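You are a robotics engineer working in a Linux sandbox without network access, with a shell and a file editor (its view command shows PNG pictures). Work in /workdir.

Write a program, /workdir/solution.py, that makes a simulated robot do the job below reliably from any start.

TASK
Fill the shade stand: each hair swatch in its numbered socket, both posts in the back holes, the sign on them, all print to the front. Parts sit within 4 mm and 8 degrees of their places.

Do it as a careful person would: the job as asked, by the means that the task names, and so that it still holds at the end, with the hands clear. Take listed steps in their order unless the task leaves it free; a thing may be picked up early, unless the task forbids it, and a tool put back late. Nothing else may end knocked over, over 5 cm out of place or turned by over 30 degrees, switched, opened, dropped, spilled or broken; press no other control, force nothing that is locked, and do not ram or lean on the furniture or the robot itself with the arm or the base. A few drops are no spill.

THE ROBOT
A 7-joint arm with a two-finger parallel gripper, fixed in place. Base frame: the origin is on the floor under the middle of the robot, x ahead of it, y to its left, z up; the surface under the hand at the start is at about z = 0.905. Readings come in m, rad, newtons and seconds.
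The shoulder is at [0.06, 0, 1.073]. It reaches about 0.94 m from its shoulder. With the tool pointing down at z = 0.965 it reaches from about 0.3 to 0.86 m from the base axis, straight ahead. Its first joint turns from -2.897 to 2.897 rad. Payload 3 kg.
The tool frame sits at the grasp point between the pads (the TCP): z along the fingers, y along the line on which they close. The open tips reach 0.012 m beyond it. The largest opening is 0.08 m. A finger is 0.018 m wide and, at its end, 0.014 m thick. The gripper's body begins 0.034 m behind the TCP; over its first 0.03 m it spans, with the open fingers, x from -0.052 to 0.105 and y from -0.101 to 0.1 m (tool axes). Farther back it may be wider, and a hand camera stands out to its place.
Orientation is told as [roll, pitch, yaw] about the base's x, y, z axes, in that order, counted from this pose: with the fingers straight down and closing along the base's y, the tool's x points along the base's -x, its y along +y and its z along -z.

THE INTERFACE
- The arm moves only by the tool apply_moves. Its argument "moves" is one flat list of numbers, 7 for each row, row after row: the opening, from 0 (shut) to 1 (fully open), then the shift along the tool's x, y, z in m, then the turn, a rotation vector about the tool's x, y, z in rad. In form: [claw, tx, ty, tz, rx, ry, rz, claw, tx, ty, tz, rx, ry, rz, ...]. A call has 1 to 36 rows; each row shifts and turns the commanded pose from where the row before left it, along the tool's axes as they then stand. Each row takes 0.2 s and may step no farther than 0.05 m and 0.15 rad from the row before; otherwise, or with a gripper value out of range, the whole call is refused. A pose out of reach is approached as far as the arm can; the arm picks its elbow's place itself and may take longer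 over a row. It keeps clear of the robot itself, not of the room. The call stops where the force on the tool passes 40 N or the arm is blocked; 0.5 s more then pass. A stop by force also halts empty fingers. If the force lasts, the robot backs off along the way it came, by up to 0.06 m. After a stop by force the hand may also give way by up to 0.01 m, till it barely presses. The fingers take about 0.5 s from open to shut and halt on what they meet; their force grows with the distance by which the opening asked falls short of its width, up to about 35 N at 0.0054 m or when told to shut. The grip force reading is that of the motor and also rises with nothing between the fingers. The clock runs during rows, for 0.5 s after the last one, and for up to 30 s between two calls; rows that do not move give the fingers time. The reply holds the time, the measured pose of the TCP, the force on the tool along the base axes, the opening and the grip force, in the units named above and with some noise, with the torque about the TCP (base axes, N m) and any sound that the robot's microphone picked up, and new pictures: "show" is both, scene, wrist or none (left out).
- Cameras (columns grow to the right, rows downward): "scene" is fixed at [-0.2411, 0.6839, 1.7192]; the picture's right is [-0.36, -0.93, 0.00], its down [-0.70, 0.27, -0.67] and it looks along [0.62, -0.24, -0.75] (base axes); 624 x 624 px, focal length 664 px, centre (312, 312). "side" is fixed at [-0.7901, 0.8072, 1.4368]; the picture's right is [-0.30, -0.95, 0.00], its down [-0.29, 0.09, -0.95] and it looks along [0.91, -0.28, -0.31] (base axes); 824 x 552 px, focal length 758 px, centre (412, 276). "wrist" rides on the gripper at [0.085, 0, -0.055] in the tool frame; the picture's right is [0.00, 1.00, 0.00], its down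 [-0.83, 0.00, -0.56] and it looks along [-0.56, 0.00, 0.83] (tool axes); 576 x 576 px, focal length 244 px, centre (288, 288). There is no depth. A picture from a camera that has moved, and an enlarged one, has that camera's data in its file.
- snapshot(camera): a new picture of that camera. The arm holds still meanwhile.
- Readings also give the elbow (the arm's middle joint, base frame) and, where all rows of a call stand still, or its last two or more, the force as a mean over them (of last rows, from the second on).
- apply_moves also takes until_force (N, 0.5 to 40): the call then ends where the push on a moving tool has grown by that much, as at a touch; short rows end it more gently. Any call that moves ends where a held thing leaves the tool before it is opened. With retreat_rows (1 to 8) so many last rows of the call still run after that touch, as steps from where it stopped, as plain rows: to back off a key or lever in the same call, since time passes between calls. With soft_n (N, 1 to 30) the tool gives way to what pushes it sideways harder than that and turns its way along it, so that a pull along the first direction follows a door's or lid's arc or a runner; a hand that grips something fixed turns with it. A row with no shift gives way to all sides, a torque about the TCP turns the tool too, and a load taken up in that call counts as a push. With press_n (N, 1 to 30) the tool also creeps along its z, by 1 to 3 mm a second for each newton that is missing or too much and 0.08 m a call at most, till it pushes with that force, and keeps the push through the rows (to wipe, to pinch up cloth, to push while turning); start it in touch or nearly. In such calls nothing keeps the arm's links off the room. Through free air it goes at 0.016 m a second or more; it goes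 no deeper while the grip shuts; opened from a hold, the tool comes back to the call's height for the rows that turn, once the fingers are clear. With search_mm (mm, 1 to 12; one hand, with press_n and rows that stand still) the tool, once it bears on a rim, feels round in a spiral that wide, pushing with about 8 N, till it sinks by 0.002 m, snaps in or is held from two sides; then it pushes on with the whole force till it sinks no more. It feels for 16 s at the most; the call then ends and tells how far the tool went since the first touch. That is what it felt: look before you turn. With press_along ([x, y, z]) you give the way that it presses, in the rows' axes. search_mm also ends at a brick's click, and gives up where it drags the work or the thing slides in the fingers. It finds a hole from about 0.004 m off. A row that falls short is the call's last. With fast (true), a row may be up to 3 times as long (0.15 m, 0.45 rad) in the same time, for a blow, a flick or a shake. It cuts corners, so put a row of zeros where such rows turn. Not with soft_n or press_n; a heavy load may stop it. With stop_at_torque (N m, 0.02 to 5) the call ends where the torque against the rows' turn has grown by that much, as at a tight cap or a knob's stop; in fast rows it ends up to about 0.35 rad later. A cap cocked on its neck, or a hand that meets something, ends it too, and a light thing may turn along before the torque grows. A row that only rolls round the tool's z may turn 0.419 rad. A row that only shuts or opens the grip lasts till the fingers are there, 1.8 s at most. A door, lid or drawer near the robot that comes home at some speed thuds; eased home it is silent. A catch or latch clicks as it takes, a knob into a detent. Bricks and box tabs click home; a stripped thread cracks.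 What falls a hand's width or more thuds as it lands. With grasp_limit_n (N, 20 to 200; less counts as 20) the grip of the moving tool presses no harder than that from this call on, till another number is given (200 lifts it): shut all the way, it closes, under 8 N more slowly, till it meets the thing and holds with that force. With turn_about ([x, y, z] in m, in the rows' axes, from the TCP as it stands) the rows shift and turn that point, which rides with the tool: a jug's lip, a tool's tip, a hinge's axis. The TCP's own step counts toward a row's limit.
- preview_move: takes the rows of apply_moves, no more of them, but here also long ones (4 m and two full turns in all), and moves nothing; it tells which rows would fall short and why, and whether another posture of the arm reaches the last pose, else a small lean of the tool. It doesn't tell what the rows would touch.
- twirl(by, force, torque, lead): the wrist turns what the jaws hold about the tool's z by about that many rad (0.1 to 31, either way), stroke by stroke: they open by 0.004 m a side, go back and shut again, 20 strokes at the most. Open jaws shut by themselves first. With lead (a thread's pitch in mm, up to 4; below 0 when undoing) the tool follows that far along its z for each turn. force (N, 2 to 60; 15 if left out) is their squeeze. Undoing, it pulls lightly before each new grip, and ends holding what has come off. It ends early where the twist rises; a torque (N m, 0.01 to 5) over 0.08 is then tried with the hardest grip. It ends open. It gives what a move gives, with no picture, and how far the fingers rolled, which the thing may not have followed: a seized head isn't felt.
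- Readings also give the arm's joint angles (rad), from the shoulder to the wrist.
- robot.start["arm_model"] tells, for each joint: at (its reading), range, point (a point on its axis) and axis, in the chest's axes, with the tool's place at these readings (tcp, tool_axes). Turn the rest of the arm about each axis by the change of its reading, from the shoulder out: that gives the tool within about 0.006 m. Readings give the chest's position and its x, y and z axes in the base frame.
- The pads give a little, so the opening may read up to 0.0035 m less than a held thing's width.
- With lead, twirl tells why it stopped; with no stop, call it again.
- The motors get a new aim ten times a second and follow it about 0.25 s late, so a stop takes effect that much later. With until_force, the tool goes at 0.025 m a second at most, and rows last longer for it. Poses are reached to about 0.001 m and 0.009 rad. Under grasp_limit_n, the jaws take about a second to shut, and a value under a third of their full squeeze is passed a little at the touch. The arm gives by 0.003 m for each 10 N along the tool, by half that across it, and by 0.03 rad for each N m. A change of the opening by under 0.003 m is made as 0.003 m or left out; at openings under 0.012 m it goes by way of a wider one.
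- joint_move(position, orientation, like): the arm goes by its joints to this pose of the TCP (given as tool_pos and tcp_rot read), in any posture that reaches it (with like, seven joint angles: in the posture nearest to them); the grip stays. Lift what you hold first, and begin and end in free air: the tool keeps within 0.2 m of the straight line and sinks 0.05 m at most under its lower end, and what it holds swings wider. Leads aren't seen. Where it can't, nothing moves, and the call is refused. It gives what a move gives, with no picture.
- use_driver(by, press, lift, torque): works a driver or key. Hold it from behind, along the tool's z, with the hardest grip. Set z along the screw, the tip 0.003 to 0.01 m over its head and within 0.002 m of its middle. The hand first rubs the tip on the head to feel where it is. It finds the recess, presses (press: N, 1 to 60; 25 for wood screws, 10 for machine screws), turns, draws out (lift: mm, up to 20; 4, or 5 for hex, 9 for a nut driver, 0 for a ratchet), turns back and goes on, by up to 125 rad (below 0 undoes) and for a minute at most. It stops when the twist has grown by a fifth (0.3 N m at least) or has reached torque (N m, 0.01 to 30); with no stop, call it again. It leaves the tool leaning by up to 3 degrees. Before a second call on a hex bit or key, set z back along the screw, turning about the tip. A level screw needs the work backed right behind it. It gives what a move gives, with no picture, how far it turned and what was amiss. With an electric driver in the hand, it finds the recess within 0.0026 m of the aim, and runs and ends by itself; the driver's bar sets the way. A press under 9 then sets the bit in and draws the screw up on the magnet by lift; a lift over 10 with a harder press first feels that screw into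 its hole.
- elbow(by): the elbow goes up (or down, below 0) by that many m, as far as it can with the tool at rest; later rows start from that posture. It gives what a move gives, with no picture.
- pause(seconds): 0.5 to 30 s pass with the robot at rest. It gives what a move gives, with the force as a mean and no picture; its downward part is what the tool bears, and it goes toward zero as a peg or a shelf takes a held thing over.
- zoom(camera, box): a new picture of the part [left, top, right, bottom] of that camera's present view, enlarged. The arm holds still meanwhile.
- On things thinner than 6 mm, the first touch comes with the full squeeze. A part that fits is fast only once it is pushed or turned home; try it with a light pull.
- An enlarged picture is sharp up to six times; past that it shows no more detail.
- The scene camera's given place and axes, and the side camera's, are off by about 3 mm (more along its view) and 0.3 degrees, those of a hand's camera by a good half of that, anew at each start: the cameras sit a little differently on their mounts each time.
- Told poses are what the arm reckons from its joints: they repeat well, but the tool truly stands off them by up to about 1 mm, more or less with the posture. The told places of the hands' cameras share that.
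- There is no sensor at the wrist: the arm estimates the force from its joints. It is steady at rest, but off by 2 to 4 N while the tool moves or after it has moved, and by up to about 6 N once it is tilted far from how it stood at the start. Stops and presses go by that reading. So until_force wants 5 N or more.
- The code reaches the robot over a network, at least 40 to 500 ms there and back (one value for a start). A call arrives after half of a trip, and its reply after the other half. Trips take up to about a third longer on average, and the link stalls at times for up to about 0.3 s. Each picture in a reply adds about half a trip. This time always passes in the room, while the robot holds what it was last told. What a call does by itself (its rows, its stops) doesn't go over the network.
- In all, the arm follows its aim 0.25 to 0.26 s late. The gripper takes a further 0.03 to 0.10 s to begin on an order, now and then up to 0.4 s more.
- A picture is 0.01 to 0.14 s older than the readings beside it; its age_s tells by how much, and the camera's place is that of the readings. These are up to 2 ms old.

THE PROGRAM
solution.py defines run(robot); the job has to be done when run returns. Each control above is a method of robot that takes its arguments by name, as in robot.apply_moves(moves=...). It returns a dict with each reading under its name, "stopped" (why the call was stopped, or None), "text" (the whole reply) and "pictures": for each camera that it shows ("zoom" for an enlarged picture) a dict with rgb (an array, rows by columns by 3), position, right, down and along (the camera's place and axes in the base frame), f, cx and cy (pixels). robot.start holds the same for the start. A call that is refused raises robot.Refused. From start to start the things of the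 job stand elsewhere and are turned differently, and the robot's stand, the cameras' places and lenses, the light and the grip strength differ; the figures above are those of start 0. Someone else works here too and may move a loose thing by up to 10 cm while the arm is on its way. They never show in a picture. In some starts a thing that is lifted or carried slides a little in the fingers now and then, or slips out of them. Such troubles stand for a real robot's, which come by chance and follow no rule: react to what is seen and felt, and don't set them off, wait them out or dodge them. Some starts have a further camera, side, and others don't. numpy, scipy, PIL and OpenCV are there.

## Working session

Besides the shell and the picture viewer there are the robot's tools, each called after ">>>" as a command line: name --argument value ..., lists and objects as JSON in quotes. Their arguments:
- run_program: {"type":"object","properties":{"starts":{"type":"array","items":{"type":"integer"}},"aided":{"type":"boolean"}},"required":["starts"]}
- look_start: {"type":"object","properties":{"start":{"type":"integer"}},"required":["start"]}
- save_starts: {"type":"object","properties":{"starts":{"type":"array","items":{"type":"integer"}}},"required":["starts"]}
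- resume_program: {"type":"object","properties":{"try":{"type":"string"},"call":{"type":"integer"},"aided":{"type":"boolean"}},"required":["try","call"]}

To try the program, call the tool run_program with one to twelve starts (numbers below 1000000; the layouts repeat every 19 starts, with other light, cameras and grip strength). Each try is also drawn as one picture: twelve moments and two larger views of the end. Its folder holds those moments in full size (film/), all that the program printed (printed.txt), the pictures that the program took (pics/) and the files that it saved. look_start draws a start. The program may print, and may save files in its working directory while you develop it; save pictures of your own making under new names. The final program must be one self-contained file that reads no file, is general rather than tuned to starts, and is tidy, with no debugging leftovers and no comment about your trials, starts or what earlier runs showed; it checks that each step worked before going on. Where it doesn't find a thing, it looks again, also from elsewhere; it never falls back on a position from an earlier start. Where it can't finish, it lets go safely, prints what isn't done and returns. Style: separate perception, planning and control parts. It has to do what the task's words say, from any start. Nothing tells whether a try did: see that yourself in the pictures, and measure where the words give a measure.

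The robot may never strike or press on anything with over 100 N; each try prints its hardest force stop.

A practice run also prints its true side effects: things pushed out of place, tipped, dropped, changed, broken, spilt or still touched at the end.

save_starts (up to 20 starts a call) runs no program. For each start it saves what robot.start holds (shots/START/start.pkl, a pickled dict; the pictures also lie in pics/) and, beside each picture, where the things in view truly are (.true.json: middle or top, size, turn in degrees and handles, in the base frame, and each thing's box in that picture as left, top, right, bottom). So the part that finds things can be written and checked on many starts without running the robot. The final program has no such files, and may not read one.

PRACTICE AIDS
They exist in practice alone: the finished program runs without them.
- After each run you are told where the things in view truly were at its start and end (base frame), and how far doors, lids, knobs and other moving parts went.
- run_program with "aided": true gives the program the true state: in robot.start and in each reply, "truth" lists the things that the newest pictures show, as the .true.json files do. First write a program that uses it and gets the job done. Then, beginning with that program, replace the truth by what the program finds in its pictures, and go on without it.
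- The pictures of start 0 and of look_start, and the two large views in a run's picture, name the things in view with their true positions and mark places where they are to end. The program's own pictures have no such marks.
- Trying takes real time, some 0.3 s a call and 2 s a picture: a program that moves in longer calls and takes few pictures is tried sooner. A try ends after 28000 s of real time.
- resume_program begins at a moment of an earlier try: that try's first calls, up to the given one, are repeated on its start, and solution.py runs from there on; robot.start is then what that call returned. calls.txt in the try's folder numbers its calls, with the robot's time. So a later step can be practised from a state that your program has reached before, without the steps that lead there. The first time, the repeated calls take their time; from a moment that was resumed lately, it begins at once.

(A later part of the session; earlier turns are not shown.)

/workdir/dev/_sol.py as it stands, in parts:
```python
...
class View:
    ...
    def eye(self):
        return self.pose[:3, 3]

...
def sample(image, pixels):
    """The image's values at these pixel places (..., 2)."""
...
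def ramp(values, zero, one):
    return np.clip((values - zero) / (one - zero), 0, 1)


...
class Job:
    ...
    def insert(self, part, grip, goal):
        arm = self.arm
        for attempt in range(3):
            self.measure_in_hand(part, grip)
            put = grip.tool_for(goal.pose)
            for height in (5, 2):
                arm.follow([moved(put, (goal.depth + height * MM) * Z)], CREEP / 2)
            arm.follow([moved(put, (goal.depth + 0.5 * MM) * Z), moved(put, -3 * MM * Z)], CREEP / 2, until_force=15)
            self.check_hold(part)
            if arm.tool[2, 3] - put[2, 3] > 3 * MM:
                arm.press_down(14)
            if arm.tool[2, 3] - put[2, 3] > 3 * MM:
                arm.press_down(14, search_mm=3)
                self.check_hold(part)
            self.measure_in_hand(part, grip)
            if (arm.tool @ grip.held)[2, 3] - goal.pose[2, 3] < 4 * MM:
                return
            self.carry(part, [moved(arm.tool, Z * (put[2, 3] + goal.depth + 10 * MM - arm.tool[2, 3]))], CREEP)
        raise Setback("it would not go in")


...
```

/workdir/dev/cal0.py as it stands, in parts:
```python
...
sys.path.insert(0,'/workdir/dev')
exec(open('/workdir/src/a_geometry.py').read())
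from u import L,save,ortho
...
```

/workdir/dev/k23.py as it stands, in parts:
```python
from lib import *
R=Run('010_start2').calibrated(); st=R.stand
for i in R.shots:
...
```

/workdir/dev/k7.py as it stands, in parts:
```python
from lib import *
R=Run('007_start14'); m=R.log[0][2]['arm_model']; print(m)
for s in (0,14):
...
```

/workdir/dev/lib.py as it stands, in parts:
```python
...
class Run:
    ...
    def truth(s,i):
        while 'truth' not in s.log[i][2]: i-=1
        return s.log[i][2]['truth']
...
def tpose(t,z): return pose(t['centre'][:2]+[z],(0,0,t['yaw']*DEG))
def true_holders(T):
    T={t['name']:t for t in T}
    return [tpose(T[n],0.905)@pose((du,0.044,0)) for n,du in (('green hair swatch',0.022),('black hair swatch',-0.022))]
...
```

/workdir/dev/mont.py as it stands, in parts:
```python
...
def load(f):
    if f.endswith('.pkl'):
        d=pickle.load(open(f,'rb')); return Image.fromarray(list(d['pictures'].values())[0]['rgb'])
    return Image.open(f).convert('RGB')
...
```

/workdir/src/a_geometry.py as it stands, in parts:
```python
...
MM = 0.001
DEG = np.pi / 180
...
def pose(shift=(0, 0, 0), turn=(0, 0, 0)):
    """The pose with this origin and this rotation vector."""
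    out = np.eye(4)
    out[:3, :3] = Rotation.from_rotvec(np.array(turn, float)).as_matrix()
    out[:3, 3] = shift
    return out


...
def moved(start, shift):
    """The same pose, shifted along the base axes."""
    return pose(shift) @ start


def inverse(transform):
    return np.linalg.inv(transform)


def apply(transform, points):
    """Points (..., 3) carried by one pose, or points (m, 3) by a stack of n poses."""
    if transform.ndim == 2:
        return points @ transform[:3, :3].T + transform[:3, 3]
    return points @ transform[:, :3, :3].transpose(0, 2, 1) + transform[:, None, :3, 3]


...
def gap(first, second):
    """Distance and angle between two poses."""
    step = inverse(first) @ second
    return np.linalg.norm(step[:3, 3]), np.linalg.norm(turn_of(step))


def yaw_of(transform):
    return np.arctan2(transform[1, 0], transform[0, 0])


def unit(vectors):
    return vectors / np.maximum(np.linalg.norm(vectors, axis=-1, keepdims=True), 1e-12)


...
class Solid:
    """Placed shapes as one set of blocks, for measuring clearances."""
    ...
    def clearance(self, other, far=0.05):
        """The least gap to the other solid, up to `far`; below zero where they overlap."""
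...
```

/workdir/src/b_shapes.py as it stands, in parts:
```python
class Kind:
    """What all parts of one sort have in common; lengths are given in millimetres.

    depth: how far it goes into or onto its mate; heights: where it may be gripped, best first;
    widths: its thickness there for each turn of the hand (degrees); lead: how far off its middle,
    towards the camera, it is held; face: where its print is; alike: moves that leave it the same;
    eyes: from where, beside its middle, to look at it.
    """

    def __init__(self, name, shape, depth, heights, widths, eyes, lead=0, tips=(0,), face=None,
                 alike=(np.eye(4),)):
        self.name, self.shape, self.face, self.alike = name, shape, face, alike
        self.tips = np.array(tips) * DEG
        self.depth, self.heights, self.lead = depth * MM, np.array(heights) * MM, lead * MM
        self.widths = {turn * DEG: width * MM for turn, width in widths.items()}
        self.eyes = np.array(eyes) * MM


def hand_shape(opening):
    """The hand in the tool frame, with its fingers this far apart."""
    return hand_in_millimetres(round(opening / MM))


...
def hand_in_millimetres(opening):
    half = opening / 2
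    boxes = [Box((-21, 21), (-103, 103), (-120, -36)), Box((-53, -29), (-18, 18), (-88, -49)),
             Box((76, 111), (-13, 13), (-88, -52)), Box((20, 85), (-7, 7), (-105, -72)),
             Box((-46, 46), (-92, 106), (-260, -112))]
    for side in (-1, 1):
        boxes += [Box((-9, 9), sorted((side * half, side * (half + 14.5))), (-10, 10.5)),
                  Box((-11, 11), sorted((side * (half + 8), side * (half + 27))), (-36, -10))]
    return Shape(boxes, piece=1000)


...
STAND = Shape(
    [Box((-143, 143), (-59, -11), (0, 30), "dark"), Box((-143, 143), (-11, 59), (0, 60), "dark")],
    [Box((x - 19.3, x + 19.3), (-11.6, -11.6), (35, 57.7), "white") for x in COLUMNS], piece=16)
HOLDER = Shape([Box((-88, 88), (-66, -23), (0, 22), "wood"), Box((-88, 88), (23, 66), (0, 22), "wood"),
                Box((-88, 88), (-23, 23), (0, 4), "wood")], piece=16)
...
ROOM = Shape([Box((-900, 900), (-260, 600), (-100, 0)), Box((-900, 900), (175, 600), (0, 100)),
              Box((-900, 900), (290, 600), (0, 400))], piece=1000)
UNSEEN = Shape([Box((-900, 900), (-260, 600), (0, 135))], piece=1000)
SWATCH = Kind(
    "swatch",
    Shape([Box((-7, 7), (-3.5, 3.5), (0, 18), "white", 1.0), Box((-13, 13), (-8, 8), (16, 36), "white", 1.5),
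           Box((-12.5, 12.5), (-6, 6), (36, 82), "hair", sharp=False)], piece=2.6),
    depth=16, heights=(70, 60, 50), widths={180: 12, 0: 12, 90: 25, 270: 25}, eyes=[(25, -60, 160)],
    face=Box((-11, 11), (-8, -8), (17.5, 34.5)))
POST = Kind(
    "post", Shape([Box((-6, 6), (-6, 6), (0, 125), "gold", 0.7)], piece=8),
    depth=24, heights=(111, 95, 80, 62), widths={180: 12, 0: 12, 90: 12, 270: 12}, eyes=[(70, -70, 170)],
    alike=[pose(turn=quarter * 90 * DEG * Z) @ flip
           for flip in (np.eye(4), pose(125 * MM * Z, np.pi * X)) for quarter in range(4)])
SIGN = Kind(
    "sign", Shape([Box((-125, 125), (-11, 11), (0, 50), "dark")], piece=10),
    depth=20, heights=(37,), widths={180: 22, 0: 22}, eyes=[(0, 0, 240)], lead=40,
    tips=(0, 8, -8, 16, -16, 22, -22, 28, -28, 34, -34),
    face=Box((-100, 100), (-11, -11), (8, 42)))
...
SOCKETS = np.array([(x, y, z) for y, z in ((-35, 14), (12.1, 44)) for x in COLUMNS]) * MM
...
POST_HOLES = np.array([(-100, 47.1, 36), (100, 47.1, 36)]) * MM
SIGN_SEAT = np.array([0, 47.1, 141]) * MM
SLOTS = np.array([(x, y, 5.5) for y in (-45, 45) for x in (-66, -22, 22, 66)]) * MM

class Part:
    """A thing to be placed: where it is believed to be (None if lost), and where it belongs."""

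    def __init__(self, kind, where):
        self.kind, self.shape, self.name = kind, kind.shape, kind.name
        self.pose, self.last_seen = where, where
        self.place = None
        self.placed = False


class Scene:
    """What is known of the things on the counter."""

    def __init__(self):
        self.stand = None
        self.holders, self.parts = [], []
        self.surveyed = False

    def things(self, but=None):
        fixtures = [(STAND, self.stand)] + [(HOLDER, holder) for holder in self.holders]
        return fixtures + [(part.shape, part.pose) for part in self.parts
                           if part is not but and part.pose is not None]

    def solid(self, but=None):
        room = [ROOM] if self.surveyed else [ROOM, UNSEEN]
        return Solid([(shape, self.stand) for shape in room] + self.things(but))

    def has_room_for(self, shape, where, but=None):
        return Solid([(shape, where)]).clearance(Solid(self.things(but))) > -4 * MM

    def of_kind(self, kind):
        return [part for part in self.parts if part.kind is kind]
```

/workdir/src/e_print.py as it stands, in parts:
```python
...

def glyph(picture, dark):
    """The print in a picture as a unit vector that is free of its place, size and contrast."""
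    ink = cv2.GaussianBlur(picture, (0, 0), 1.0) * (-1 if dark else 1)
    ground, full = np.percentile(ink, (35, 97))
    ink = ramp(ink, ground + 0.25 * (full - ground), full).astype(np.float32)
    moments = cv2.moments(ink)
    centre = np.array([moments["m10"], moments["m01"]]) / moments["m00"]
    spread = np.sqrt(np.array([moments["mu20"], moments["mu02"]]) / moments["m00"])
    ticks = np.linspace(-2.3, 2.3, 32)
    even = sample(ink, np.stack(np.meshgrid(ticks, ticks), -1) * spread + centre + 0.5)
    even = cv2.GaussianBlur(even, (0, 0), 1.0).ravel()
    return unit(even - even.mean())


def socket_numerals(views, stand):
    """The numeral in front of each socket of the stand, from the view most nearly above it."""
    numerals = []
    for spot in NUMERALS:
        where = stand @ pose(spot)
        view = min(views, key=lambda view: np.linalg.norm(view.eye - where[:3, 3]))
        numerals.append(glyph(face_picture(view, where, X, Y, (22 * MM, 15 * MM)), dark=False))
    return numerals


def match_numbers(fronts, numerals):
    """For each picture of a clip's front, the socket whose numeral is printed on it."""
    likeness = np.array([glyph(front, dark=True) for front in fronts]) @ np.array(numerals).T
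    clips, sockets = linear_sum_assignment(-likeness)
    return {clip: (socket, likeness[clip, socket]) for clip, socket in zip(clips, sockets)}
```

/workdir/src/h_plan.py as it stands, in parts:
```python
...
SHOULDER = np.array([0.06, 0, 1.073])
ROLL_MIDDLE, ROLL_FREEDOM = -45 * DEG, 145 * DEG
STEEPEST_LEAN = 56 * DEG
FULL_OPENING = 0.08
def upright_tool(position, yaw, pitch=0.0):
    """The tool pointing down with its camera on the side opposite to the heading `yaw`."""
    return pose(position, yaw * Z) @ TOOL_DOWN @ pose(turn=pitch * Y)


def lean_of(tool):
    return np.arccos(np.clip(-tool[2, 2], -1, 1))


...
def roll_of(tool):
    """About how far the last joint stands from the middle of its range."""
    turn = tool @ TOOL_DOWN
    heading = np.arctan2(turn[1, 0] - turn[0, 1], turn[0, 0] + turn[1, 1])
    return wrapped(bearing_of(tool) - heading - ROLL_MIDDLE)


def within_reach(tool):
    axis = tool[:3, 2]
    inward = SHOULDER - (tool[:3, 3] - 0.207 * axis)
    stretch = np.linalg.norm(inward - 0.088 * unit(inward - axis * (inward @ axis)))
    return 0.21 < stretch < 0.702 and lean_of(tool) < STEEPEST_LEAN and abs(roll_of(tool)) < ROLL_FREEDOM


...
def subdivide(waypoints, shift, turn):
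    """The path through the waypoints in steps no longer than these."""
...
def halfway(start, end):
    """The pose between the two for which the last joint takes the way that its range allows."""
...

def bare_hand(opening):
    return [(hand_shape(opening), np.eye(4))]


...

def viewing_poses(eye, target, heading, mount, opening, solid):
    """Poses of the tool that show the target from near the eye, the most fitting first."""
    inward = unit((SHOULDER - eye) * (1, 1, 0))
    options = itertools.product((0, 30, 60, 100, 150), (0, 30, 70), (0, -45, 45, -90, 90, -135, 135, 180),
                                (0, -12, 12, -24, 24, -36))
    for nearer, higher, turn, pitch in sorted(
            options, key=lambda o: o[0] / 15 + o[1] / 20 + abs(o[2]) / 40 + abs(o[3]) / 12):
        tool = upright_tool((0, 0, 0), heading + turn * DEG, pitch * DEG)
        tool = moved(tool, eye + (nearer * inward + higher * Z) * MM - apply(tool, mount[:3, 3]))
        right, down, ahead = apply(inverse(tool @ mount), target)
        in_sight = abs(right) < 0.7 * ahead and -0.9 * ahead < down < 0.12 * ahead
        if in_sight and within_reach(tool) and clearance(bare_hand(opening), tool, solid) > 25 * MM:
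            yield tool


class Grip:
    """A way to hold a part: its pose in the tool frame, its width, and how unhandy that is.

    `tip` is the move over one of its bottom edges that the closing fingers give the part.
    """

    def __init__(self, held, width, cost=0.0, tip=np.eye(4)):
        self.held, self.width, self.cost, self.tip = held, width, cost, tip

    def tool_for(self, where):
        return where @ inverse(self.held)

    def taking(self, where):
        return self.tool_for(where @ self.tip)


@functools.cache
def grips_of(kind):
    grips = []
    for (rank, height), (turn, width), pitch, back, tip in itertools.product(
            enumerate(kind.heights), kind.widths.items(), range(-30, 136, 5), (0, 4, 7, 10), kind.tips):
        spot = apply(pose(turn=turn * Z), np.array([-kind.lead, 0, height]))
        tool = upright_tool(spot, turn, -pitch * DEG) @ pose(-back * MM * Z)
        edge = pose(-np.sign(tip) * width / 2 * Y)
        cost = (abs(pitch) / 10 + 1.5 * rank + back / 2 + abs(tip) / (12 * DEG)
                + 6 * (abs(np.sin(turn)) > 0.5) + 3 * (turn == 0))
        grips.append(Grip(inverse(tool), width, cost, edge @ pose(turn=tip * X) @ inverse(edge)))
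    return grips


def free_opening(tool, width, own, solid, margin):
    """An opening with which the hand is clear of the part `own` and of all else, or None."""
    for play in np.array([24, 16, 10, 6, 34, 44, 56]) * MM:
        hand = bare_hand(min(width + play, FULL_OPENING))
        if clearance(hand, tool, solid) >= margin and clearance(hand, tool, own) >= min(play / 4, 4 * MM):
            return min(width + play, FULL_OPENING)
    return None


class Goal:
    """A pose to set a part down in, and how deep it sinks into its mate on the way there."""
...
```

View /workdir/start0/pics/000_scene.png

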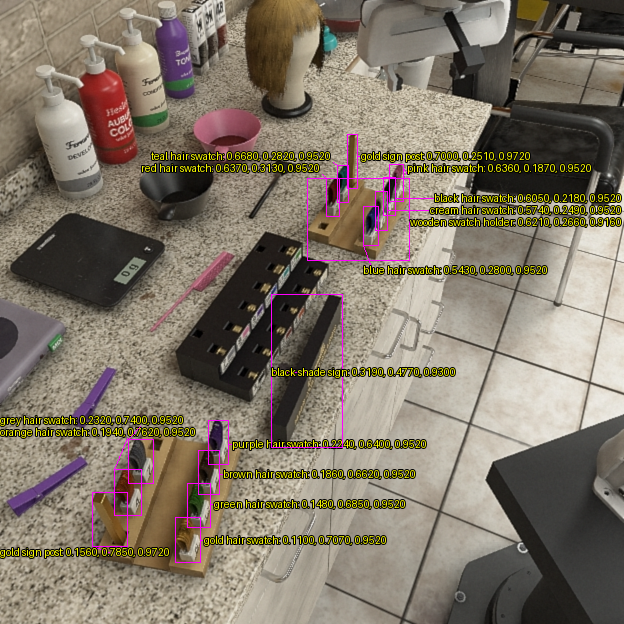

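```bash
cd /workdir/dev; cat > k30.py <<'E'
from lib import *
R=Run('010_start2'); s=R.log[0][2]
print(s.keys()); 
am=s['arm_model']; print(json.dumps(am)[:1500])
seen=set()
for i,(n,k,r) in enumerate(R.log):
    if 'search_mm' in k or (r.get('stopped') and r['stopped'][:25] not in seen):
        seen.add((r.get('stopped') or '')[:25]); print(i,{a:b for a,b in k.items() if a!='moves'},r['text'][:700].replace('\n',' | '),'\n')
E
python k30.py | head -40; python tl.py 010_start4 | sed -n '60,100p'
```

```text
dict_keys(['stopped', 'text', 'time', 'tool_pos', 'tcp_rot', 'contact_force', 'torque', 'width', 'gripper_force', 'joint angles', 'elbow', 'chest position', 'chest axes', 'truth', 'arm_model', 'pictures', 'who', 'notes'])
{"at": [1.13167, -0.28798, 0.38781, 2.05303, 0.1103, 1.35752, 1.48109], "range": [[-2.86234, 2.86234], [-1.72788, 1.72788], [-2.86234, 2.86234], [0.10472, 3.03687], [-2.86234, 2.86234], [-0.57596, 3.12414], [-3.64774, 2.07694]], "point": [[0.06, 0.0, 0.0], [0.06, 0.0, 0.0], [0.0218, -0.0812, 0.303], [0.0247, -0.0017, 0.3247], [0.0507, 0.3902, 0.3235], [0.0507, 0.3902, 0.3235], [0.0586, 0.4778, 0.2165]], "axis": [[0.0, 0.0, 1.0], [-0.9051, 0.4252, 0.0], [-0.1208, -0.2571, 0.9588], [-0.9921, 0.0655, -0.1074], [0.0872, 0.9734, -0.2118], [-0.996, 0.0892, 0.0001], [-0.0001, 0.0, -1.0]], "slides": [false, false, false, false, false, false, false], "tcp": [0.0585, 0.4778, 0.1165], "tool_axes": [[-1.0, -0.0004, 0.0001], [-0.0004, 1.0, 0.0], [-0.0001, 0.0, -1.0]]}
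134 {'until_force': 9} time: 176.1 | tool_pos: [0.0803, 0.5616, 0.987] | tcp_rot: [-0.005, -0.002, 1.105] | contact_force: [0.9, 1.8, 0.9] | torque: [-0.1, 0.27, 0.12] | width: 0.0308 | gripper_force: 0.0 | joint angles: [1.173, 0.15, 0.372, 2.121, -0.077, 0.885, 0.485] | elbow: [0.0799, 0.1249, 1.3741] | joints allow a turn about the tool's z of: [1.571, -4.189] | chest position: [-0.0002, 0.0002, 1.073] | chest axes: [[1.0, 0.0, 0.0], [0.0, 1.0, 0.0], [0.0, 0.0, 1.0]] | stopped in row 7: the force on the tool changed by as much as was asked; the commanded pose now lies on the row's line, as far along as the tool got 

205 {'until_force': 15} time: 264.8 | tool_pos: [0.3721, 0.465, 1.0338] | tcp_rot: [-0.017, -0.782, 2.379] | contact_force: [0.8, -1.9, 0.0] | torque: [0.45, 0.37, -0.17] | width: 0.0106 | gripper_force: 39.3 | joint angles: [0.929, 0.113, -0.166, 2.11, 0.906, 1.148, -2.1] | elbow: [0.141, 0.0849, 1.3781] | joints allow a turn about the tool's z of: [4.189, -1.571] | chest position: [-0.0003, 0.0002, 1.073] | chest axes: [[1.0, 0.0, 0.0001], [0.0, 1.0, 0.0], [-0.0001, 0.0, 1.0]] | stopped in row 8: the force on the tool changed by as much as was asked; the commanded pose now lies on the row's line, as far along as the tool got 

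207 {'press_n': 14, 'press_along': [0.7046998387701808, 0.012061013532438214, 0.7094030372008929], 'search_mm': 3} time: 271.4 | tool_pos: [0.3711, 0.4646, 1.0197] | tcp_rot: [-0.021, -0.767, 2.379] | contact_force: [-0.3, -2.6, 1.4] | mean force: [-1.17, -1.06, 7.14] | torque: [0.29, 0.25, -0.06] | width: 0.0106 | gripper_force: 38.7 | joint angles: [0.923, 0.126, -0.152, 2.128, 0.908, 1.114, -2.114] | elbow: [0.142, 0.089, 1.376] | joints allow a turn about the tool's z of: [4.189, -1.396] | the tool went since the first touch: [-0.0009, -0.001, -0.0137] | chest position: [-0.0002, 0.0002, 1.073] | chest axes: [[1.0, 0.0, 0.0], [0.0, 1.0, 0.0], [0.0, 0.0, 1.0]] | stopped in row 10: it sank and bears again, or is held from two sides; the commanded pose is now the measured one 

328 {'until_force': 15} time: 434.7 | tool_pos: [0.3721, 0.5138, 1.0705] | tcp_rot: [-0.014, 0.001, 2.358] | contact_force: [0.8, 0.9, 2.7] | torque: [0.08, 0.27, 0.06] | width: 0.011 | gripper_force: 38.9 | joint angles: [0.625, 0.168, 0.426, 1.876, -0.082, 1.101, -1.276] | elbow: [0.1431, 0.102, 1.3718] | joints allow a turn about the tool's z of: [3.316, -2.443] | chest position: [-0.0002, 0.0002, 1.073] | chest axes: [[1.0, 0.0, 0.0], [0.0, 1.0, 0.0], [0.0, 0.0, 1.0]] | stopped in row 9: the force on the tool changed by as much as was asked; the commanded pose now lies on the row's line, as far along as the tool got 

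330 {'press_n': 14, 'press_along': [0.0019999986666670577, 0.0169991471801477, 0.9998535037696679], 'search_mm': 3} time: 454.1 | tool_pos: [0.3701, 0.5154, 1.0691] | tcp_rot: [-0.012, 0.007, 2.335] | contact_force: [1.7, -0.9, 6.8] | mean force: [1.52, -0.77, 7.38] | torque: [-0.11, 0.35, 0.19] | width: 0.011 | gripper_force: 39.5 | joint angles: [0.62, 0.173, 0.436, 1.874, -0.093, 1.103, -1.244] | elbow: [0.1441, 0.103, 1.3709] | joints allow a turn about the tool's z of: [3.316, -2.443] | the tool went since the first touch: [-0.0023, 0.0018, -0.0017] | chest position: [-0.0003, 0.0, 1.073] | chest axes: [[1.0, 0.0, 0.0001], [0.0, 1.0, 0.0002], [-0.0001, -0.0002, 1.0]] 

336 {'until_force': 15} time: 460.8 | tool_pos: [0.3729, 0.5137, 1.0691] | tcp_rot: [-0.007, -0.008, 2.362] | contact_force: [1.4, -0.5, 0.5] | torque: [0.09, 0.39, 0.13] | width: 0.011 | gripper_force: 39.0 | joint angles: [0.609, 0.173, 0.438, 1.873, -0.075, 1.103, -1.288] | elbow: [0.1449, 0.1019, 1.371] | joints allow a turn about the tool's z of: [3.316, -2.793] | chest position: [-0.0002, 0.0002, 1.073] | chest axes: [[1.0, 0.0, 0.0], [0.0, 1.0, 0.0], [0.0, 0.0, 1.0]] | stopped in row 10: the force on the tool changed by as much as was asked; the commanded pose now lies on the row's line, as far along as the tool got 

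338 {'press_n': 14, 'press_along': [0.006999942833473514, 0.01799858704136054, 0.9998135084428709], 'search_mm': 3} time: 480.2 | tool_pos: [0.3702, 0.5156, 1.0675] | tcp_rot: [-0.014, 0.002, 2.339] | contact_force: [2.9, -4.7, 8.9] | mean force: [1.0, -0.86, 7.58] | torque: [-0.11, 0.25, -0.02] | width: 0.011 | gripper_force: 38.0 | joint angles: [0.607, 0.176, 0.449, 1.876, -0.093, 1.096, -1.248] | elbow: [0.1452, 0.1031, 1.371] | joints allow a turn about the tool's z of: [3.316, -2.443] | the tool went since the first touch: [-0.0025, 0.0019, -0.0014] | chest position: [-0.0003, 0.0, 1.073] | chest axes: [[1.0, 0.0, 0.0001], [0.0, 1.0, 0.0002], [-0.0001, -0.0002, 1.0]] 

50 confirm/view/go 12  [ 220.7 -158.6  153.5] lean 0 w 36.1 F 1 
51 confirm/view zoom
      fit confirm [0.1 0.4 0.2] [ 0.2 -0.2 -0.4] 0.93 at [281.  -99.5   5.8]
53 go 4  [280.2 -99.1 111. ] lean 1 w 36.1 F 2 
54 take 8 {'until_force': 9} [280.8 -99.8  75.4] lean 0 w 36.1 F 2 
55 take 1  [280.8 -99.8  75.6] lean 0 w 36.1 F 2 
56 take/set_opening 1  [280.8 -99.8  75.6] lean 0 w 10.5 F 2 
57 carry 10  [ 280.4 -100.6  171.9] lean 0 w 10.5 F 1 
58 measure_in_hand zoom
      fit measure_in_hand [ 0.5 -0.3  0.4] [-0.1 -0.2  0.4] 0.78 at [ 281.1 -100.8  102.5]
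59 carry 22  [-114.7  -34.2  172.6] lean 0 w 10.5 F 2 
60 measure_in_hand zoom
      fit measure_in_hand [-0.5  0.   0. ] [-0.1  0.2 -0.3] 0.88 at [-115.1  -34.   103.2]
61 carry 7  [-115.1  -33.9  109.3] lean 0 w 10.5 F 1 
62 insert/measure_in_hand zoom
      fit measure_in_hand [ 0.2 -0.3  0.4] [-0.1 -0.   0.3] 0.74 at [-114.8  -34.2   40.3]
63 insert 3  [-114.9  -35.2  104.4] lean 0 w 10.5 F 2 
64 insert 2  [-114.7  -34.8  101.3] lean 0 w 10.5 F 1 
65 insert 11 {'until_force': 15} [-115.6  -34.2   96.8] lean 0 w 10.5 F 2 stopped in row 7: the force on the tool changed by as much as was asked; the commanded pose now lies
66 insert/press_down 10 {'press_n': 14} [-115.6  -34.    83.3] lean 0 w 10.5 F 14 
67 insert/measure_in_hand zoom
      fit measure_in_hand [ 0.6 -0.4  0.3] [-0.3 -0.3 -0.1] 0.94 at [-114.7  -34.6   14.6]
68 set_opening 1  [-115.6  -34.    83.3] lean 0 w 35.7 F 1 
69  4  [-115.8  -34.3  111.5] lean 0 w 35.7 F 1 
71 confirm/view/go 9  [-350.3 -189.3  154. ] lean 0 w 35.7 F 1 
72 confirm/view zoom
      fit confirm [0.2 0.4 0.2] [ 0.1 -0.2 -0.3] 0.9 at [-289.  -130.3    5.8]
74 go 4  [-289.2 -130.   110.7] lean 0 w 35.7 F 1 
75 take 7 {'until_force': 9} [-289.3 -130.4   76. ] lean 0 w 35.7 F 1 
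76 take 1  [-289.6 -130.7   76. ] lean 0 w 35.7 F 1 
77 take/set_opening 1  [-289.6 -130.7   76.2] lean 0 w 10.5 F 1 
78 carry 11  [-288.1 -131.   179.1] lean 0 w 10.5 F 2 
79 measure_in_hand zoom
      fit measure_in_hand [0.2 0.2 0.5] [ 0.1 -0.1  0.1] 0.72 at [-287.3 -130.8  109.2]
80 carry 12  [-68.5 -36.1 179.8] lean 0 w 10.5 F 2 
81 measure_in_hand zoom
      fit measure_in_hand [ 0.  -0.   0.1] [ 0.  -0.   0.1] 0.72 at [-67.7 -35.9 109.9]
82 carry 7  [-70.2 -34.9 109.7] lean 0 w 10.5 F 1 
83 insert/measure_in_hand zoom
      fit measure_in_hand [0.3 0.1 0.9] [-0.1 -0.  -0.1] 1.0 at [-69.7 -34.5  40.7]
84 insert 3  [-69.6 -34.6 104.6] lean 1 w 10.5 F 2 
```

```bash
cd /workdir/dev; cat > k31.py <<'E'
from lib import *
R=Run('010_start2'); s=R.log[0][2]
for t in s['truth']: print({k:v for k,v in t.items() if k!='box'})
names=set()
for d in glob.glob('/workdir/shots/*/pics/*.true.json'):
    for t in json.load(open(d)) if isinstance(json.load(open(d)),list) else json.load(open(d)).get('things',[]): names.add(t['name'])
print(names)
E
python k31.py | cut -c1-220; ls /workdir/runs/010_start2; cat /workdir/runs/010_start2/printed.txt | tail -12
```

```text
{'name': 'black hair swatch', 'centre': [0.562, 0.089, 0.952], 'size': [0.026, 0.016, 0.082], 'yaw': -46.0, 'tilt': 0, 'foot_top_z': [0.911, 0.993]}
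{'name': 'brown hair swatch', 'centre': [0.158, 0.522, 0.952], 'size': [0.026, 0.016, 0.082], 'yaw': -27.0, 'tilt': 0, 'foot_top_z': [0.911, 0.993]}
{'name': 'red hair swatch', 'centre': [0.596, 0.184, 0.952], 'size': [0.026, 0.016, 0.082], 'yaw': -46.0, 'tilt': 0, 'foot_top_z': [0.911, 0.992]}
{'name': 'orange hair swatch', 'centre': [0.159, 0.622, 0.952], 'size': [0.026, 0.016, 0.082], 'yaw': -27.0, 'tilt': 0, 'foot_top_z': [0.911, 0.992]}
{'name': 'gold hair swatch', 'centre': [0.079, 0.561, 0.952], 'size': [0.026, 0.016, 0.082], 'yaw': -27.0, 'tilt': 0, 'foot_top_z': [0.911, 0.993]}
{'name': 'cream hair swatch', 'centre': [0.531, 0.121, 0.952], 'size': [0.026, 0.016, 0.082], 'yaw': -46.0, 'tilt': 0, 'foot_top_z': [0.911, 0.993]}
{'name': 'grey hair swatch', 'centre': [0.198, 0.602, 0.952], 'size': [0.026, 0.016, 0.082], 'yaw': -27.0, 'tilt': 0, 'foot_top_z': [0.911, 0.992]}
{'name': 'pink hair swatch', 'centre': [0.592, 0.058, 0.952], 'size': [0.026, 0.016, 0.082], 'yaw': -46.0, 'tilt': 0, 'foot_top_z': [0.911, 0.993]}
{'name': 'purple hair swatch', 'centre': [0.197, 0.502, 0.952], 'size': [0.026, 0.016, 0.082], 'yaw': -27.0, 'tilt': 0, 'foot_top_z': [0.911, 0.993]}
{'name': 'blue hair swatch', 'centre': [0.501, 0.153, 0.952], 'size': [0.026, 0.016, 0.082], 'yaw': -46.0, 'tilt': 0, 'foot_top_z': [0.911, 0.993]}
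{'name': 'teal hair swatch', 'centre': [0.626, 0.152, 0.952], 'size': [0.026, 0.016, 0.082], 'yaw': -46.0, 'tilt': 0, 'foot_top_z': [0.911, 0.992]}
{'name': 'green hair swatch', 'centre': [0.119, 0.542, 0.952], 'size': [0.026, 0.016, 0.082], 'yaw': -27.0, 'tilt': 0, 'foot_top_z': [0.911, 0.993]}
{'name': 'gold sign post', 'centre': [0.12, 0.642, 0.972], 'size': [0.012, 0.012, 0.125], 'yaw': -27.0, 'tilt': 0, 'foot_top_z': [0.91, 1.035]}
{'name': 'gold sign post', 'centre': [0.657, 0.12, 0.972], 'size': [0.012, 0.012, 0.125], 'yaw': -46.0, 'tilt': 0, 'foot_top_z': [0.91, 1.035]}
{'name': 'black shade sign', 'centre': [0.312, 0.325, 0.93], 'size': [0.25, 0.022, 0.05], 'yaw': -52.0, 'tilt': 0, 'foot_top_z': [0.905, 0.955]}
{'name': 'wooden swatch holder', 'centre': [0.159, 0.572, 0.916], 'size': [0.176, 0.132, 0.022], 'yaw': -27.0, 'tilt': 0, 'foot_top_z': [0.905, 0.927]}
{'red hair swatch', 'grey hair swatch', 'pink hair swatch', 'black hair swatch', 'blue hair swatch', 'cream hair swatch', 'green hair swatch', 'gold sign post', 'black shade sign', 'purple hair swatch', 'wooden swatch ho
calls.txt
film
film.png
log.pkl
pics
printed.txt
solution.py
swatch 5: the fingers met something on their way down
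left post: the hand was stopped while carrying it
not placed: ['swatch 5', 'left post']
cpu 27.6 calls 379
```

```bash
cd /workdir; cp -r src /workdir/dev/src_v1; python - <<'E'
import re
def sub(f,a,b,n=1):
    s=open(f).read(); assert s.count(a)>=1,(f,a); open(f,'w').write(s.replace(a,b) if n==0 else s.replace(a,b,n))
f='src/a_geometry.py'
sub(f,'''def inverse(transform):''','''def raised(start, height):
    return moved(start, height * Z)


def inverse(transform):''')
sub(f,'''def yaw_of(transform):''','''def near(first, second, distance, angle):
    return all(np.less(gap(first, second), (distance, angle)))


def yaw_of(transform):''')
f='src/b_shapes.py'
s=open(f).read()
a=s.index('class Kind:'); b=s.index('def hand_shape')
s=s[:a]+'''class Kind:
    """What all parts of one sort have in common; millimetres and degrees.

    depth: how far it goes into or onto its mate; heights: where it may be gripped, best first;
    widths: its thickness there for each turn of the hand; tips: how far the closing fingers
    may tip it; eye: from where to look at it; face: where its print is; alike: moves that leave
    it the same.
    """

    def __init__(self, name, shape, depth, heights, widths, eye, tips=(0,), face=None, alike=(np.eye(4),)):
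        self.name, self.shape, self.eye, self.face, self.alike = name, shape, eye, face, alike
        self.depth, self.heights, self.tips = depth * MM, np.array(heights) * MM, np.array(tips) * DEG
        self.widths = {turn * DEG: width * MM for turn, width in widths.items()}


'''+s[b:]
s=s.replace('(half + 14.5)','(half + 17)')
s=s.replace('''depth=16, heights=(70, 60, 50), widths={180: 12, 0: 12, 90: 25, 270: 25}, eyes=[(25, -60, 160)],''','''depth=16, heights=(63, 70, 76, 52), widths={180: 12, 0: 12, 90: 25, 270: 25}, eye=(25, -60, 200),''')
s=s.replace('''depth=24, heights=(111, 95, 80, 62), widths={180: 12, 0: 12, 90: 12, 270: 12}, eyes=[(70, -70, 170)],''','''depth=24, heights=(103, 111, 95, 80, 62), widths={180: 12}, eye=(70, -70, 235),''')
s=s.replace('''depth=20, heights=(37,), widths={180: 22, 0: 22}, eyes=[(0, 0, 240)], lead=40,''','''depth=20, heights=(25, 31, 37, 42), widths={180: 22, 0: 22}, eye=(0, 0, 265),''')
a=s.index('class Part:')
s=s[:a]+'''class Part:
    """A thing to be placed: where it is believed to be (None if unknown), and its seat on the stand."""

    def __init__(self, kind, where):
        self.kind, self.shape, self.name = kind, kind.shape, kind.name
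        self.pose, self.last_seen = where, where
        self.seat = None
        self.prints = []
        self.failed_takes = []


class Scene:
    """What is known of the things on the counter."""

    def __init__(self):
        self.stand = None
        self.holders, self.parts = [], []
        self.surveyed = False

    def of_kind(self, *kinds):
        return [part for part in self.parts if part.kind in kinds]

    def fixtures(self):
        return [(STAND, self.stand)] + [(HOLDER, holder) for holder in self.holders]

    def loose_things(self, but=None):
        return [(part.shape, part.pose) for part in self.parts if part is not but and part.pose is not None]

    def things(self, but=None):
        return self.fixtures() + self.loose_things(but)

    def solid(self, but=None):
        room = [ROOM] if self.surveyed else [ROOM, UNSEEN]
        return Solid([(shape, self.stand) for shape in room] + self.things(but))

    def has_room_for(self, shape, where, but=None):
        return Solid([(shape, where)]).clearance(Solid(self.things(but))) > -4 * MM

    def is_home(self, part):
        return part.pose is not None and any(
            near(part.pose @ same, self.stand @ pose(part.seat), 2.5 * MM, 5 * DEG) for same in part.kind.alike)

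'''
open(f,'w').write(s)

f='src/e_print.py'
s=open(f).read()
a=s.index('def glyph('); b=s.index('def socket_numerals')
s=s[:a]+'''def glyph(picture, dark):
    """The print in a picture as a unit vector that is free of its place, size and contrast."""
    ink = cv2.GaussianBlur(picture, (0, 0), 1.0) * (-1 if dark else 1)
    ink = cv2.morphologyEx(ink, cv2.MORPH_TOPHAT, np.ones((35, 35) if dark else (45, 45)))
    full = max(np.percentile(ink, 97), 1)
    ink = ramp(ink, 0.3 * full, full).astype(np.float32) + 1e-6
    moments = cv2.moments(ink)
    centre = np.array([moments["m10"], moments["m01"]]) / moments["m00"]
    spread = np.sqrt(np.array([moments["mu20"], moments["mu02"]]) / moments["m00"])
    ticks = np.linspace(-2.3, 2.3, 32)
    even = sample(np.pad(ink, 1), np.stack(np.meshgrid(ticks, ticks), -1) * spread + centre + 1.5)
    even = cv2.GaussianBlur(even, (0, 0), 1.0).ravel()
    return unit(even - even.mean())


'''+s[b:]
a=s.index('def match_numbers')
s=s[:a]+'''def match_numbers(prints, numerals):
    """For the glyphs that were read on each clip: the socket with that numeral, and their likeness."""
    likeness = np.array([np.mean(glyphs, 0) for glyphs in prints]) @ np.array(numerals).T
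    clips, sockets = linear_sum_assignment(-likeness)
    return [(clip, socket, likeness[clip, socket]) for clip, socket in zip(clips, sockets)]

'''
open(f,'w').write(s)

f='src/h_plan.py'
s=open(f).read()
s=s.replace('ROLL_MIDDLE, ROLL_FREEDOM = -45 * DEG, 145 * DEG\nSTEEPEST_LEAN = 56 * DEG','ROLL_MIDDLE, ROLL_FREEDOM = -45 * DEG, 150 * DEG\nSTEEPEST_LEAN = 52 * DEG')
a=s.index('def bare_hand'); b=s.index('def viewing_poses')
s=s[:a]+'''def is_clear(load, waypoints, solid, margin):
    return all(clearance(load, tool, solid) >= margin
               for tool in itertools.chain(waypoints, subdivide(waypoints, 15 * MM, 0.1)))


def bare_hand(opening):
    return [(hand_shape(opening), np.eye(4))]


def route(start, goal, load, solid, margin, floor=0.0):
    """The lowest way up, across and down that keeps the margin; None if there is none in reach."""
    for height in max(min(start[2, 3], goal[2, 3]), floor) + np.arange(0, 0.3, 0.008):
        up, over = (raised(end, max(height - end[2, 3], 0)) for end in (start, goal))
        if not all(within_reach(end) for end in (up, over) if end[2, 3] > start[2, 3] + MM):
            return None
        across = [up, halfway(up, over), over]
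        if is_clear(load, across, solid, margin):
            return across + [goal] if is_clear(load[:1], [over, goal], solid, 0.5 * MM) else None
    return None


'''+s[b:]
a=s.index('class Grip:')
s=s[:a]+'''class Grip:
    """A way to hold a part: its pose in the tool frame, its width, and how unhandy that is.

    `tip` is the move over one of its bottom edges that the closing fingers give the part.
    """

    def __init__(self, held, width, cost=0.0, tip=np.eye(4)):
        self.held, self.width, self.cost, self.tip = held, width, cost, tip

    def tool_for(self, where):
        return where @ inverse(self.held)


# A pose to set a part down in, and how deep it sinks into its mate on the way there.
Goal = collections.namedtuple("Goal", "pose depth")
# How a part is moved: the grip, the tool's pose and opening for taking it, and where it goes.
Transfer = collections.namedtuple("Transfer", "grip take opening goal")


@functools.cache
def grips_of(kind):
    grips = []
    for (rank, height), (turn, width), pitch, aside, tip in itertools.product(
            enumerate(kind.heights), kind.widths.items(), range(-50, 51, 5), (0, 4, -4, 8, -8), kind.tips):
        spot = apply(pose(turn=turn * Z), np.array([aside * MM, 0, height]))
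        edge = pose(-np.sign(tip) * width / 2 * Y)
        cost = rank + abs(aside) / 2 + 6 * (abs(np.sin(turn)) > 0.5) + 3 * (turn == 0)
        grips.append(Grip(inverse(upright_tool(spot, turn, pitch * DEG)), width, cost,
                          edge @ pose(turn=tip * X) @ inverse(edge)))
    return grips


def free_opening(tool, width, own, solid, margin):
    """An opening with which the hand is clear of the part `own` and of all else, or None."""
    for play in np.array([24, 16, 10, 6, 34, 44, 56]) * MM:
        hand = bare_hand(min(width + play, FULL_OPENING))
        if clearance(hand, tool, solid) >= margin and clearance(hand, tool, own) >= min(play / 4, 4 * MM):
            return min(width + play, FULL_OPENING)
    return None


def approach_of(tool):
    """Where the last stretch to a grip begins: above it, in the plane between the fingers."""
    return moved(tool, 42 * MM * unit(Z - tool[:3, 1] * tool[2, 1]))


def takes(scene, part):
    """Ways to take the part, the handiest first: grip, tool pose, opening and the margin they keep."""
    solid, own = scene.solid(but=part), Solid([(part.shape, part.pose)])
    options = []
    for same, grip in itertools.product(part.kind.alike, grips_of(part.kind)):
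        take = grip.tool_for(part.pose @ same @ grip.tip)
        if within_reach(take) and within_reach(raised(approach_of(take), 10 * MM)):
            cost = grip.cost + lean_of(take) / (10 * DEG) + abs(roll_of(take)) / (90 * DEG)
            cost += 3 * sum(near(take, failed, 12 * MM, 18 * DEG) for failed in part.failed_takes)
            options += [(cost + penalty, margin * MM, grip, take) for margin, penalty in ((7, 0), (3, 2.5), (1, 6))]
    for _, margin, grip, take in sorted(options, key=lambda option: option[0]):
        opening = free_opening(take, grip.width, own, solid, margin)
        if opening and clearance(bare_hand(opening), approach_of(take), solid) >= margin:
            yield grip, take, opening, margin


def free_goals(scene, part, places, depth):
    """Goals for those of the places that no other part is in the way of."""
    others = Solid(scene.loose_things(but=part) + [(ROOM, raised(scene.stand, -10 * MM))])
    return [Goal(place, depth) for place in places if Solid([(part.shape, place)]).clearance(others) > 2 * MM
            or part.kind is SIGN and depth > 0]


def home_goals(scene, part):
    return free_goals(scene, part, [scene.stand @ pose(part.seat)], part.kind.depth)


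def spare_goals(scene, part):
    """Empty seats, in a holder or in the stand, where the part can stand for a while."""
    slots = {SWATCH: SLOTS[[0, 1, 2, 3, 5, 6]], POST: SLOTS[[4, 7]], SIGN: []}[part.kind]
    sockets = {SWATCH: SOCKETS, POST: POST_HOLES, SIGN: []}[part.kind]
    seats = [holder @ pose(slot) for holder in scene.holders for slot in slots]
    seats += [scene.stand @ pose(socket) for socket in sockets]
    seats.sort(key=lambda seat: gap(seat, part.last_seen)[0])
    places = [seat @ pose(turn=turn * Z) for seat in seats for turn in (0, np.pi)]
    return free_goals(scene, part, places, part.kind.depth)


def carrying_route(part, grip, start, goal, solid, margin):
    """The way from the tool pose `start` to the goal, or None if the part cannot be put there."""
    put = grip.tool_for(goal.pose)
    if not within_reach(put) or clearance(bare_hand(grip.width + 6 * MM), put, solid) < margin:
        return None
    for sag in (25 * MM, 5 * MM):  # room for the part to slide down in the fingers
        load = bare_hand(grip.width) + [(part.shape, grip.held),
                                        (part.shape, inverse(put) @ raised(goal.pose, -sag))]
        way = route(start, put, load, solid, 10 * MM)
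        if way:
            return way
    return None


def transfers(scene, part, goals):
    """Ways to take the part and bring it to one of the goals, the best first."""
    solid = scene.solid(but=part)
    for grip, take, opening, margin in takes(scene, part) if goals else ():
        for goal in goals:
            if carrying_route(part, grip, take, goal, solid, margin):
                yield Transfer(grip, take, opening, goal)
                break

'''
open(f,'w').write(s)
E
cat > dev/k32.py <<'E'
"""plan whole job offline on all saved layouts"""
from lib import *
order='black brown red orange gold cream grey pink purple blue teal green'.split()
def scene_of(T,stand):
    sc=Scene(); sc.stand=stand; sc.surveyed=True; sc.holders=true_holders(T); parts=[]
    for n,c in enumerate(order):
        t=[t for t in T if t['name'].startswith(c+' hair')][0]; p=Part(SWATCH,tpose(t,0.9105)); p.seat=SOCKETS[n]; p.name=c; parts.append(p)
    posts=sorted([Part(POST,tpose(t,0.9105)) for t in T if 'post' in t['name']],key=lambda p:(inverse(stand)@p.pose)[0,3])
    for p,h in zip(posts,POST_HOLES): p.seat=h
    s=Part(SIGN,tpose([t for t in T if t['name']=='black shade sign'][0],0.905)); s.seat=SIGN_SEAT
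    sc.parts=parts+posts+[s]; return sc
if __name__=='__main__':
  for d in sorted(glob.glob('/workdir/runs/0[01][09]_*')):
    R=Run(d)
    if R.stand is None or d[-11:] in('/009_start0','/009_start2','/009_start3','/009_start4','/009_start5'): continue
    sc=scene_of(R.truth(0),R.stand); out=[]; t0=time.time()
    for p in sc.parts:
        tr=next(transfers(sc,p,home_goals(sc,p)),None)
        if tr is None: out.append(p.name+':NONE'); continue
        h=inverse(tr.grip.held); cl=clearance(bare_hand(tr.opening),tr.take,sc.solid(p))/MM; cp=clearance(bare_hand(tr.grip.width+6*MM),tr.grip.tool_for(tr.goal.pose),sc.solid(p))/MM
        if lean_of(tr.take)>1*DEG or tr.grip.cost>0 or min(cl,cp)<7: out.append(f"{p.name}: z{h[2,3]/MM:.0f} x{h[0,3]/MM:.0f} w{tr.grip.width/MM:.0f} o{tr.opening/MM:.0f} lean{lean_of(tr.take)/DEG:.0f} roll{roll_of(tr.take)/DEG:.0f} cl{cl:.0f}/{cp:.0f}")
        p.pose=tr.goal.pose
    print(d[-8:],round(time.time()-t0,1),' | '.join(out))
E
cd dev; python k32.py
```

```text
9_start1 7.8 black: z70 x-0 w12 o36 lean0 roll-66 cl17/13 | brown: z70 x-0 w12 o36 lean0 roll-11 cl21/13 | red: z70 x0 w12 o36 lean10 roll-56 cl12/12 | orange: z76 x-0 w12 o36 lean10 roll-15 cl7/18 | gold: z76 x-8 w12 o36 lean35 roll4 cl5/4 | cream: z70 x-0 w12 o36 lean0 roll-61 cl20/13 | pink: z63 x-0 w12 o36 lean45 roll-82 cl4/5 | post: z111 x-0 w12 o36 lean0 roll-9 cl50/10 | post: z111 x-0 w12 o36 lean0 roll24 cl50/10 | sign: z37 x-0 w22 o66 lean22 roll-65 cl10/41
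_start14 7.2 black: z70 x-0 w12 o36 lean0 roll-49 cl18/14 | brown: z70 x-0 w12 o36 lean0 roll8 cl20/14 | red: z70 x0 w12 o36 lean10 roll-42 cl12/12 | orange: z70 x0 w12 o36 lean20 roll1 cl10/11 | gold:NONE | cream: z70 x-0 w12 o36 lean0 roll-45 cl21/14 | pink: z63 x-0 w12 o36 lean45 roll-66 cl4/5 | post: z111 x-0 w12 o36 lean25 roll2 cl38/10 | post: z111 x-0 w12 o36 lean0 roll38 cl50/10 | sign: z37 x-0 w22 o66 lean22 roll-39 cl10/41
9_start7 5.9 black: z70 x-0 w12 o36 lean0 roll-84 cl17/14 | brown: z70 x-0 w12 o36 lean0 roll-31 cl20/14 | red: z70 x0 w12 o36 lean10 roll-73 cl12/12 | orange: z76 x-0 w12 o36 lean10 roll-32 cl7/18 | gold: z76 x-0 w12 o36 lean40 roll-11 cl2/4 | cream: z70 x-0 w12 o36 lean0 roll-80 cl21/14 | pink: z63 x-0 w12 o36 lean45 roll-96 cl5/5 | post: z111 x-0 w12 o36 lean0 roll-26 cl50/10 | post: z111 x-0 w12 o36 lean0 roll8 cl50/10 | sign: z31 x-0 w22 o56 lean16 roll-46 cl10/35
9_start8 7.5 black: z70 x-0 w12 o36 lean0 roll-37 cl17/13 | brown: z70 x-0 w12 o36 lean0 roll-6 cl20/13 | red: z70 x0 w12 o36 lean10 roll-31 cl12/12 | orange: z76 x-0 w12 o36 lean10 roll-10 cl7/18 | gold:NONE | cream: z70 x-0 w12 o36 lean0 roll-33 cl21/13 | pink: z63 x-0 w12 o36 lean45 roll-57 cl4/5 | post: z111 x0 w12 o36 lean5 roll-6 cl38/11 | post: z111 x-0 w12 o36 lean0 roll-42 cl50/10 | sign: z25 x0 w22 o46 lean8 roll-22 cl9/29
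0_start0 7.3 black: z70 x-0 w12 o36 lean0 roll-68 cl17/13 | brown: z70 x-0 w12 o36 lean0 roll-25 cl20/13 | red: z70 x0 w12 o36 lean10 roll-58 cl12/12 | orange: z70 x0 w12 o36 lean20 roll-29 cl10/11 | gold: z76 x-0 w12 o36 lean50 roll149 cl1/16 | cream: z70 x-0 w12 o36 lean0 roll-64 cl20/13 | pink: z63 x-0 w12 o36 lean45 roll-83 cl5/5 | post: z111 x0 w12 o36 lean15 roll71 cl50/10 | post: z111 x-0 w12 o36 lean0 roll21 cl50/10 | sign: z37 x-0 w22 o66 lean22 roll-31 cl12/41
_start10 7.7 black: z70 x-0 w12 o36 lean0 roll-82 cl17/13 | brown: z70 x-0 w12 o36 lean0 roll25 cl21/13 | red: z70 x0 w12 o36 lean10 roll-69 cl12/12 | orange: z70 x0 w12 o36 lean20 roll17 cl10/11 | gold:NONE | cream: z70 x-0 w12 o36 lean0 roll-78 cl21/13 | pink: z63 x-0 w12 o36 lean45 roll-97 cl5/5 | post: z111 x0 w12 o36 lean5 roll20 cl39/11 | post: z111 x-0 w12 o36 lean0 roll10 cl50/10 | sign: z37 x-0 w22 o66 lean22 roll-35 cl11/41
_start11 5.9 black: z70 x-0 w12 o36 lean0 roll-51 cl17/13 | brown: z70 x-0 w12 o36 lean0 roll-22 cl20/13 | red: z70 x0 w12 o36 lean10 roll-42 cl12/12 | orange: z76 x-0 w12 o36 lean10 roll-25 cl7/18 | gold: z76 x-8 w12 o36 lean35 roll-5 cl5/4 | cream: z70 x-0 w12 o36 lean0 roll-46 cl21/13 | pink: z63 x-0 w12 o36 lean45 roll-71 cl4/5 | post: z111 x-0 w12 o36 lean0 roll-18 cl50/10 | post: z111 x-0 w12 o36 lean0 roll36 cl50/10 | sign: z37 x-0 w22 o56 lean16 roll-44 cl8/41
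_start12 6.1 black: z70 x-0 w12 o36 lean0 roll-88 cl16/13 | brown: z70 x-0 w12 o36 lean0 roll-19 cl20/13 | red: z70 x0 w12 o36 lean10 roll-75 cl12/12 | orange: z76 x-0 w12 o36 lean10 roll-21 cl7/18 | gold: z76 x-8 w12 o36 lean35 roll-3 cl5/4 | cream: z70 x-0 w12 o36 lean0 roll-84 cl20/13 | pink: z63 x-0 w12 o36 lean45 roll-101 cl5/5 | post: z111 x-0 w12 o36 lean0 roll-15 cl50/10 | post: z111 x-0 w12 o36 lean0 roll5 cl50/10 | sign: z37 x-0 w22 o66 lean22 roll-48 cl12/41
_start13 6.3 black: z70 x-0 w12 o36 lean0 roll-64 cl16/13 | brown: z70 x-0 w12 o36 lean0 roll-3 cl20/13 | red: z70 x0 w12 o36 lean10 roll-54 cl12/12 | orange: z76 x-0 w12 o36 lean10 roll-7 cl7/18 | gold: z70 x-8 w12 o36 lean30 roll9 cl2/4 | cream: z70 x-0 w12 o36 lean0 roll-59 cl20/13 | pink: z63 x-0 w12 o36 lean45 roll-79 cl5/5 | post: z111 x-0 w12 o36 lean0 roll-2 cl50/10 | post: z111 x-0 w12 o36 lean0 roll25 cl50/10 | sign: z25 x0 w22 o46 lean8 roll-36 cl7/29
0_start2 5.7 black: z70 x-0 w12 o36 lean0 roll-79 cl17/13 | brown: z70 x-0 w12 o36 lean0 roll-29 cl20/13 | red: z70 x0 w12 o36 lean10 roll-67 cl12/12 | orange: z76 x-0 w12 o36 lean10 roll-30 cl7/18 | gold: z76 x-8 w12 o36 lean35 roll-9 cl5/4 | cream: z70 x-0 w12 o36 lean0 roll-75 cl20/13 | pink: z63 x-0 w12 o36 lean45 roll-93 cl4/5 | post: z111 x-0 w12 o36 lean0 roll-23 cl50/10 | post: z111 x-0 w12 o36 lean0 roll12 cl50/10 | sign: z31 x0 w22 o56 lean17 roll-32 cl7/35
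0_start3 5.5 black: z70 x-0 w12 o36 lean0 roll-73 cl16/14 | brown: z70 x-0 w12 o36 lean0 roll-16 cl20/14 | red: z70 x0 w12 o36 lean10 roll-62 cl12/12 | orange: z76 x-0 w12 o36 lean10 roll-19 cl7/18 | gold: z76 x-0 w12 o36 lean40 roll-0 cl1/4 | cream: z70 x-0 w12 o36 lean0 roll-69 cl21/14 | pink: z63 x-0 w12 o36 lean45 roll-88 cl5/5 | post: z111 x-0 w12 o36 lean0 roll-13 cl50/10 | post: z111 x-0 w12 o36 lean0 roll17 cl50/10 | sign: z25 x0 w22 o56 lean16 roll-41 cl11/29
0_start4 8.6 black: z70 x-0 w12 o36 lean0 roll-62 cl17/13 | brown: z70 x-0 w12 o36 lean0 roll3 cl20/13 | red: z70 x0 w12 o36 lean10 roll-51 cl12/12 | orange: z76 x-0 w12 o36 lean10 roll-3 cl7/18 | gold:NONE | cream: z70 x-0 w12 o36 lean0 roll-56 cl21/13 | pink: z63 x-0 w12 o36 lean45 roll-81 cl4/5 | post: z111 x-0 w12 o36 lean0 roll2 cl39/10 | post: z111 x-0 w12 o36 lean0 roll27 cl50/10 | sign: z31 x-0 w22 o66 lean22 roll-12 cl8/35
0_start5 6.4 black: z70 x-0 w12 o36 lean0 roll-105 cl17/13 | brown: z70 x-0 w12 o36 lean0 roll-20 cl20/13 | red: z70 x0 w12 o36 lean10 roll-94 cl12/12 | orange: z76 x-0 w12 o36 lean10 roll-23 cl7/18 | gold: z76 x-8 w12 o36 lean35 roll-4 cl5/4 | cream: z70 x-0 w12 o36 lean0 roll-103 cl20/13 | pink: z76 x0 w12 o36 lean45 roll-100 cl5/3 | post: z111 x-0 w12 o36 lean0 roll-17 cl50/10 | post: z111 x-0 w12 o36 lean0 roll-11 cl50/10 | sign: z37 x-0 w22 o66 lean22 roll-57 cl12/41
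0_start9 7.4 black: z70 x-0 w12 o36 lean0 roll-62 cl18/13 | brown: z70 x-0 w12 o36 lean0 roll-6 cl20/13 | red: z70 x0 w12 o36 lean10 roll-53 cl12/12 | orange: z76 x-0 w12 o36 lean10 roll-10 cl7/18 | gold:NONE | cream: z70 x-0 w12 o36 lean0 roll-58 cl21/13 | pink: z63 x-0 w12 o36 lean45 roll-78 cl4/5 | post: z111 x0 w12 o36 lean10 roll-7 cl39/11 | post: z111 x-0 w12 o36 lean0 roll27 cl50/10 | sign: z31 x-0 w22 o56 lean16 roll-34 cl11/35
```

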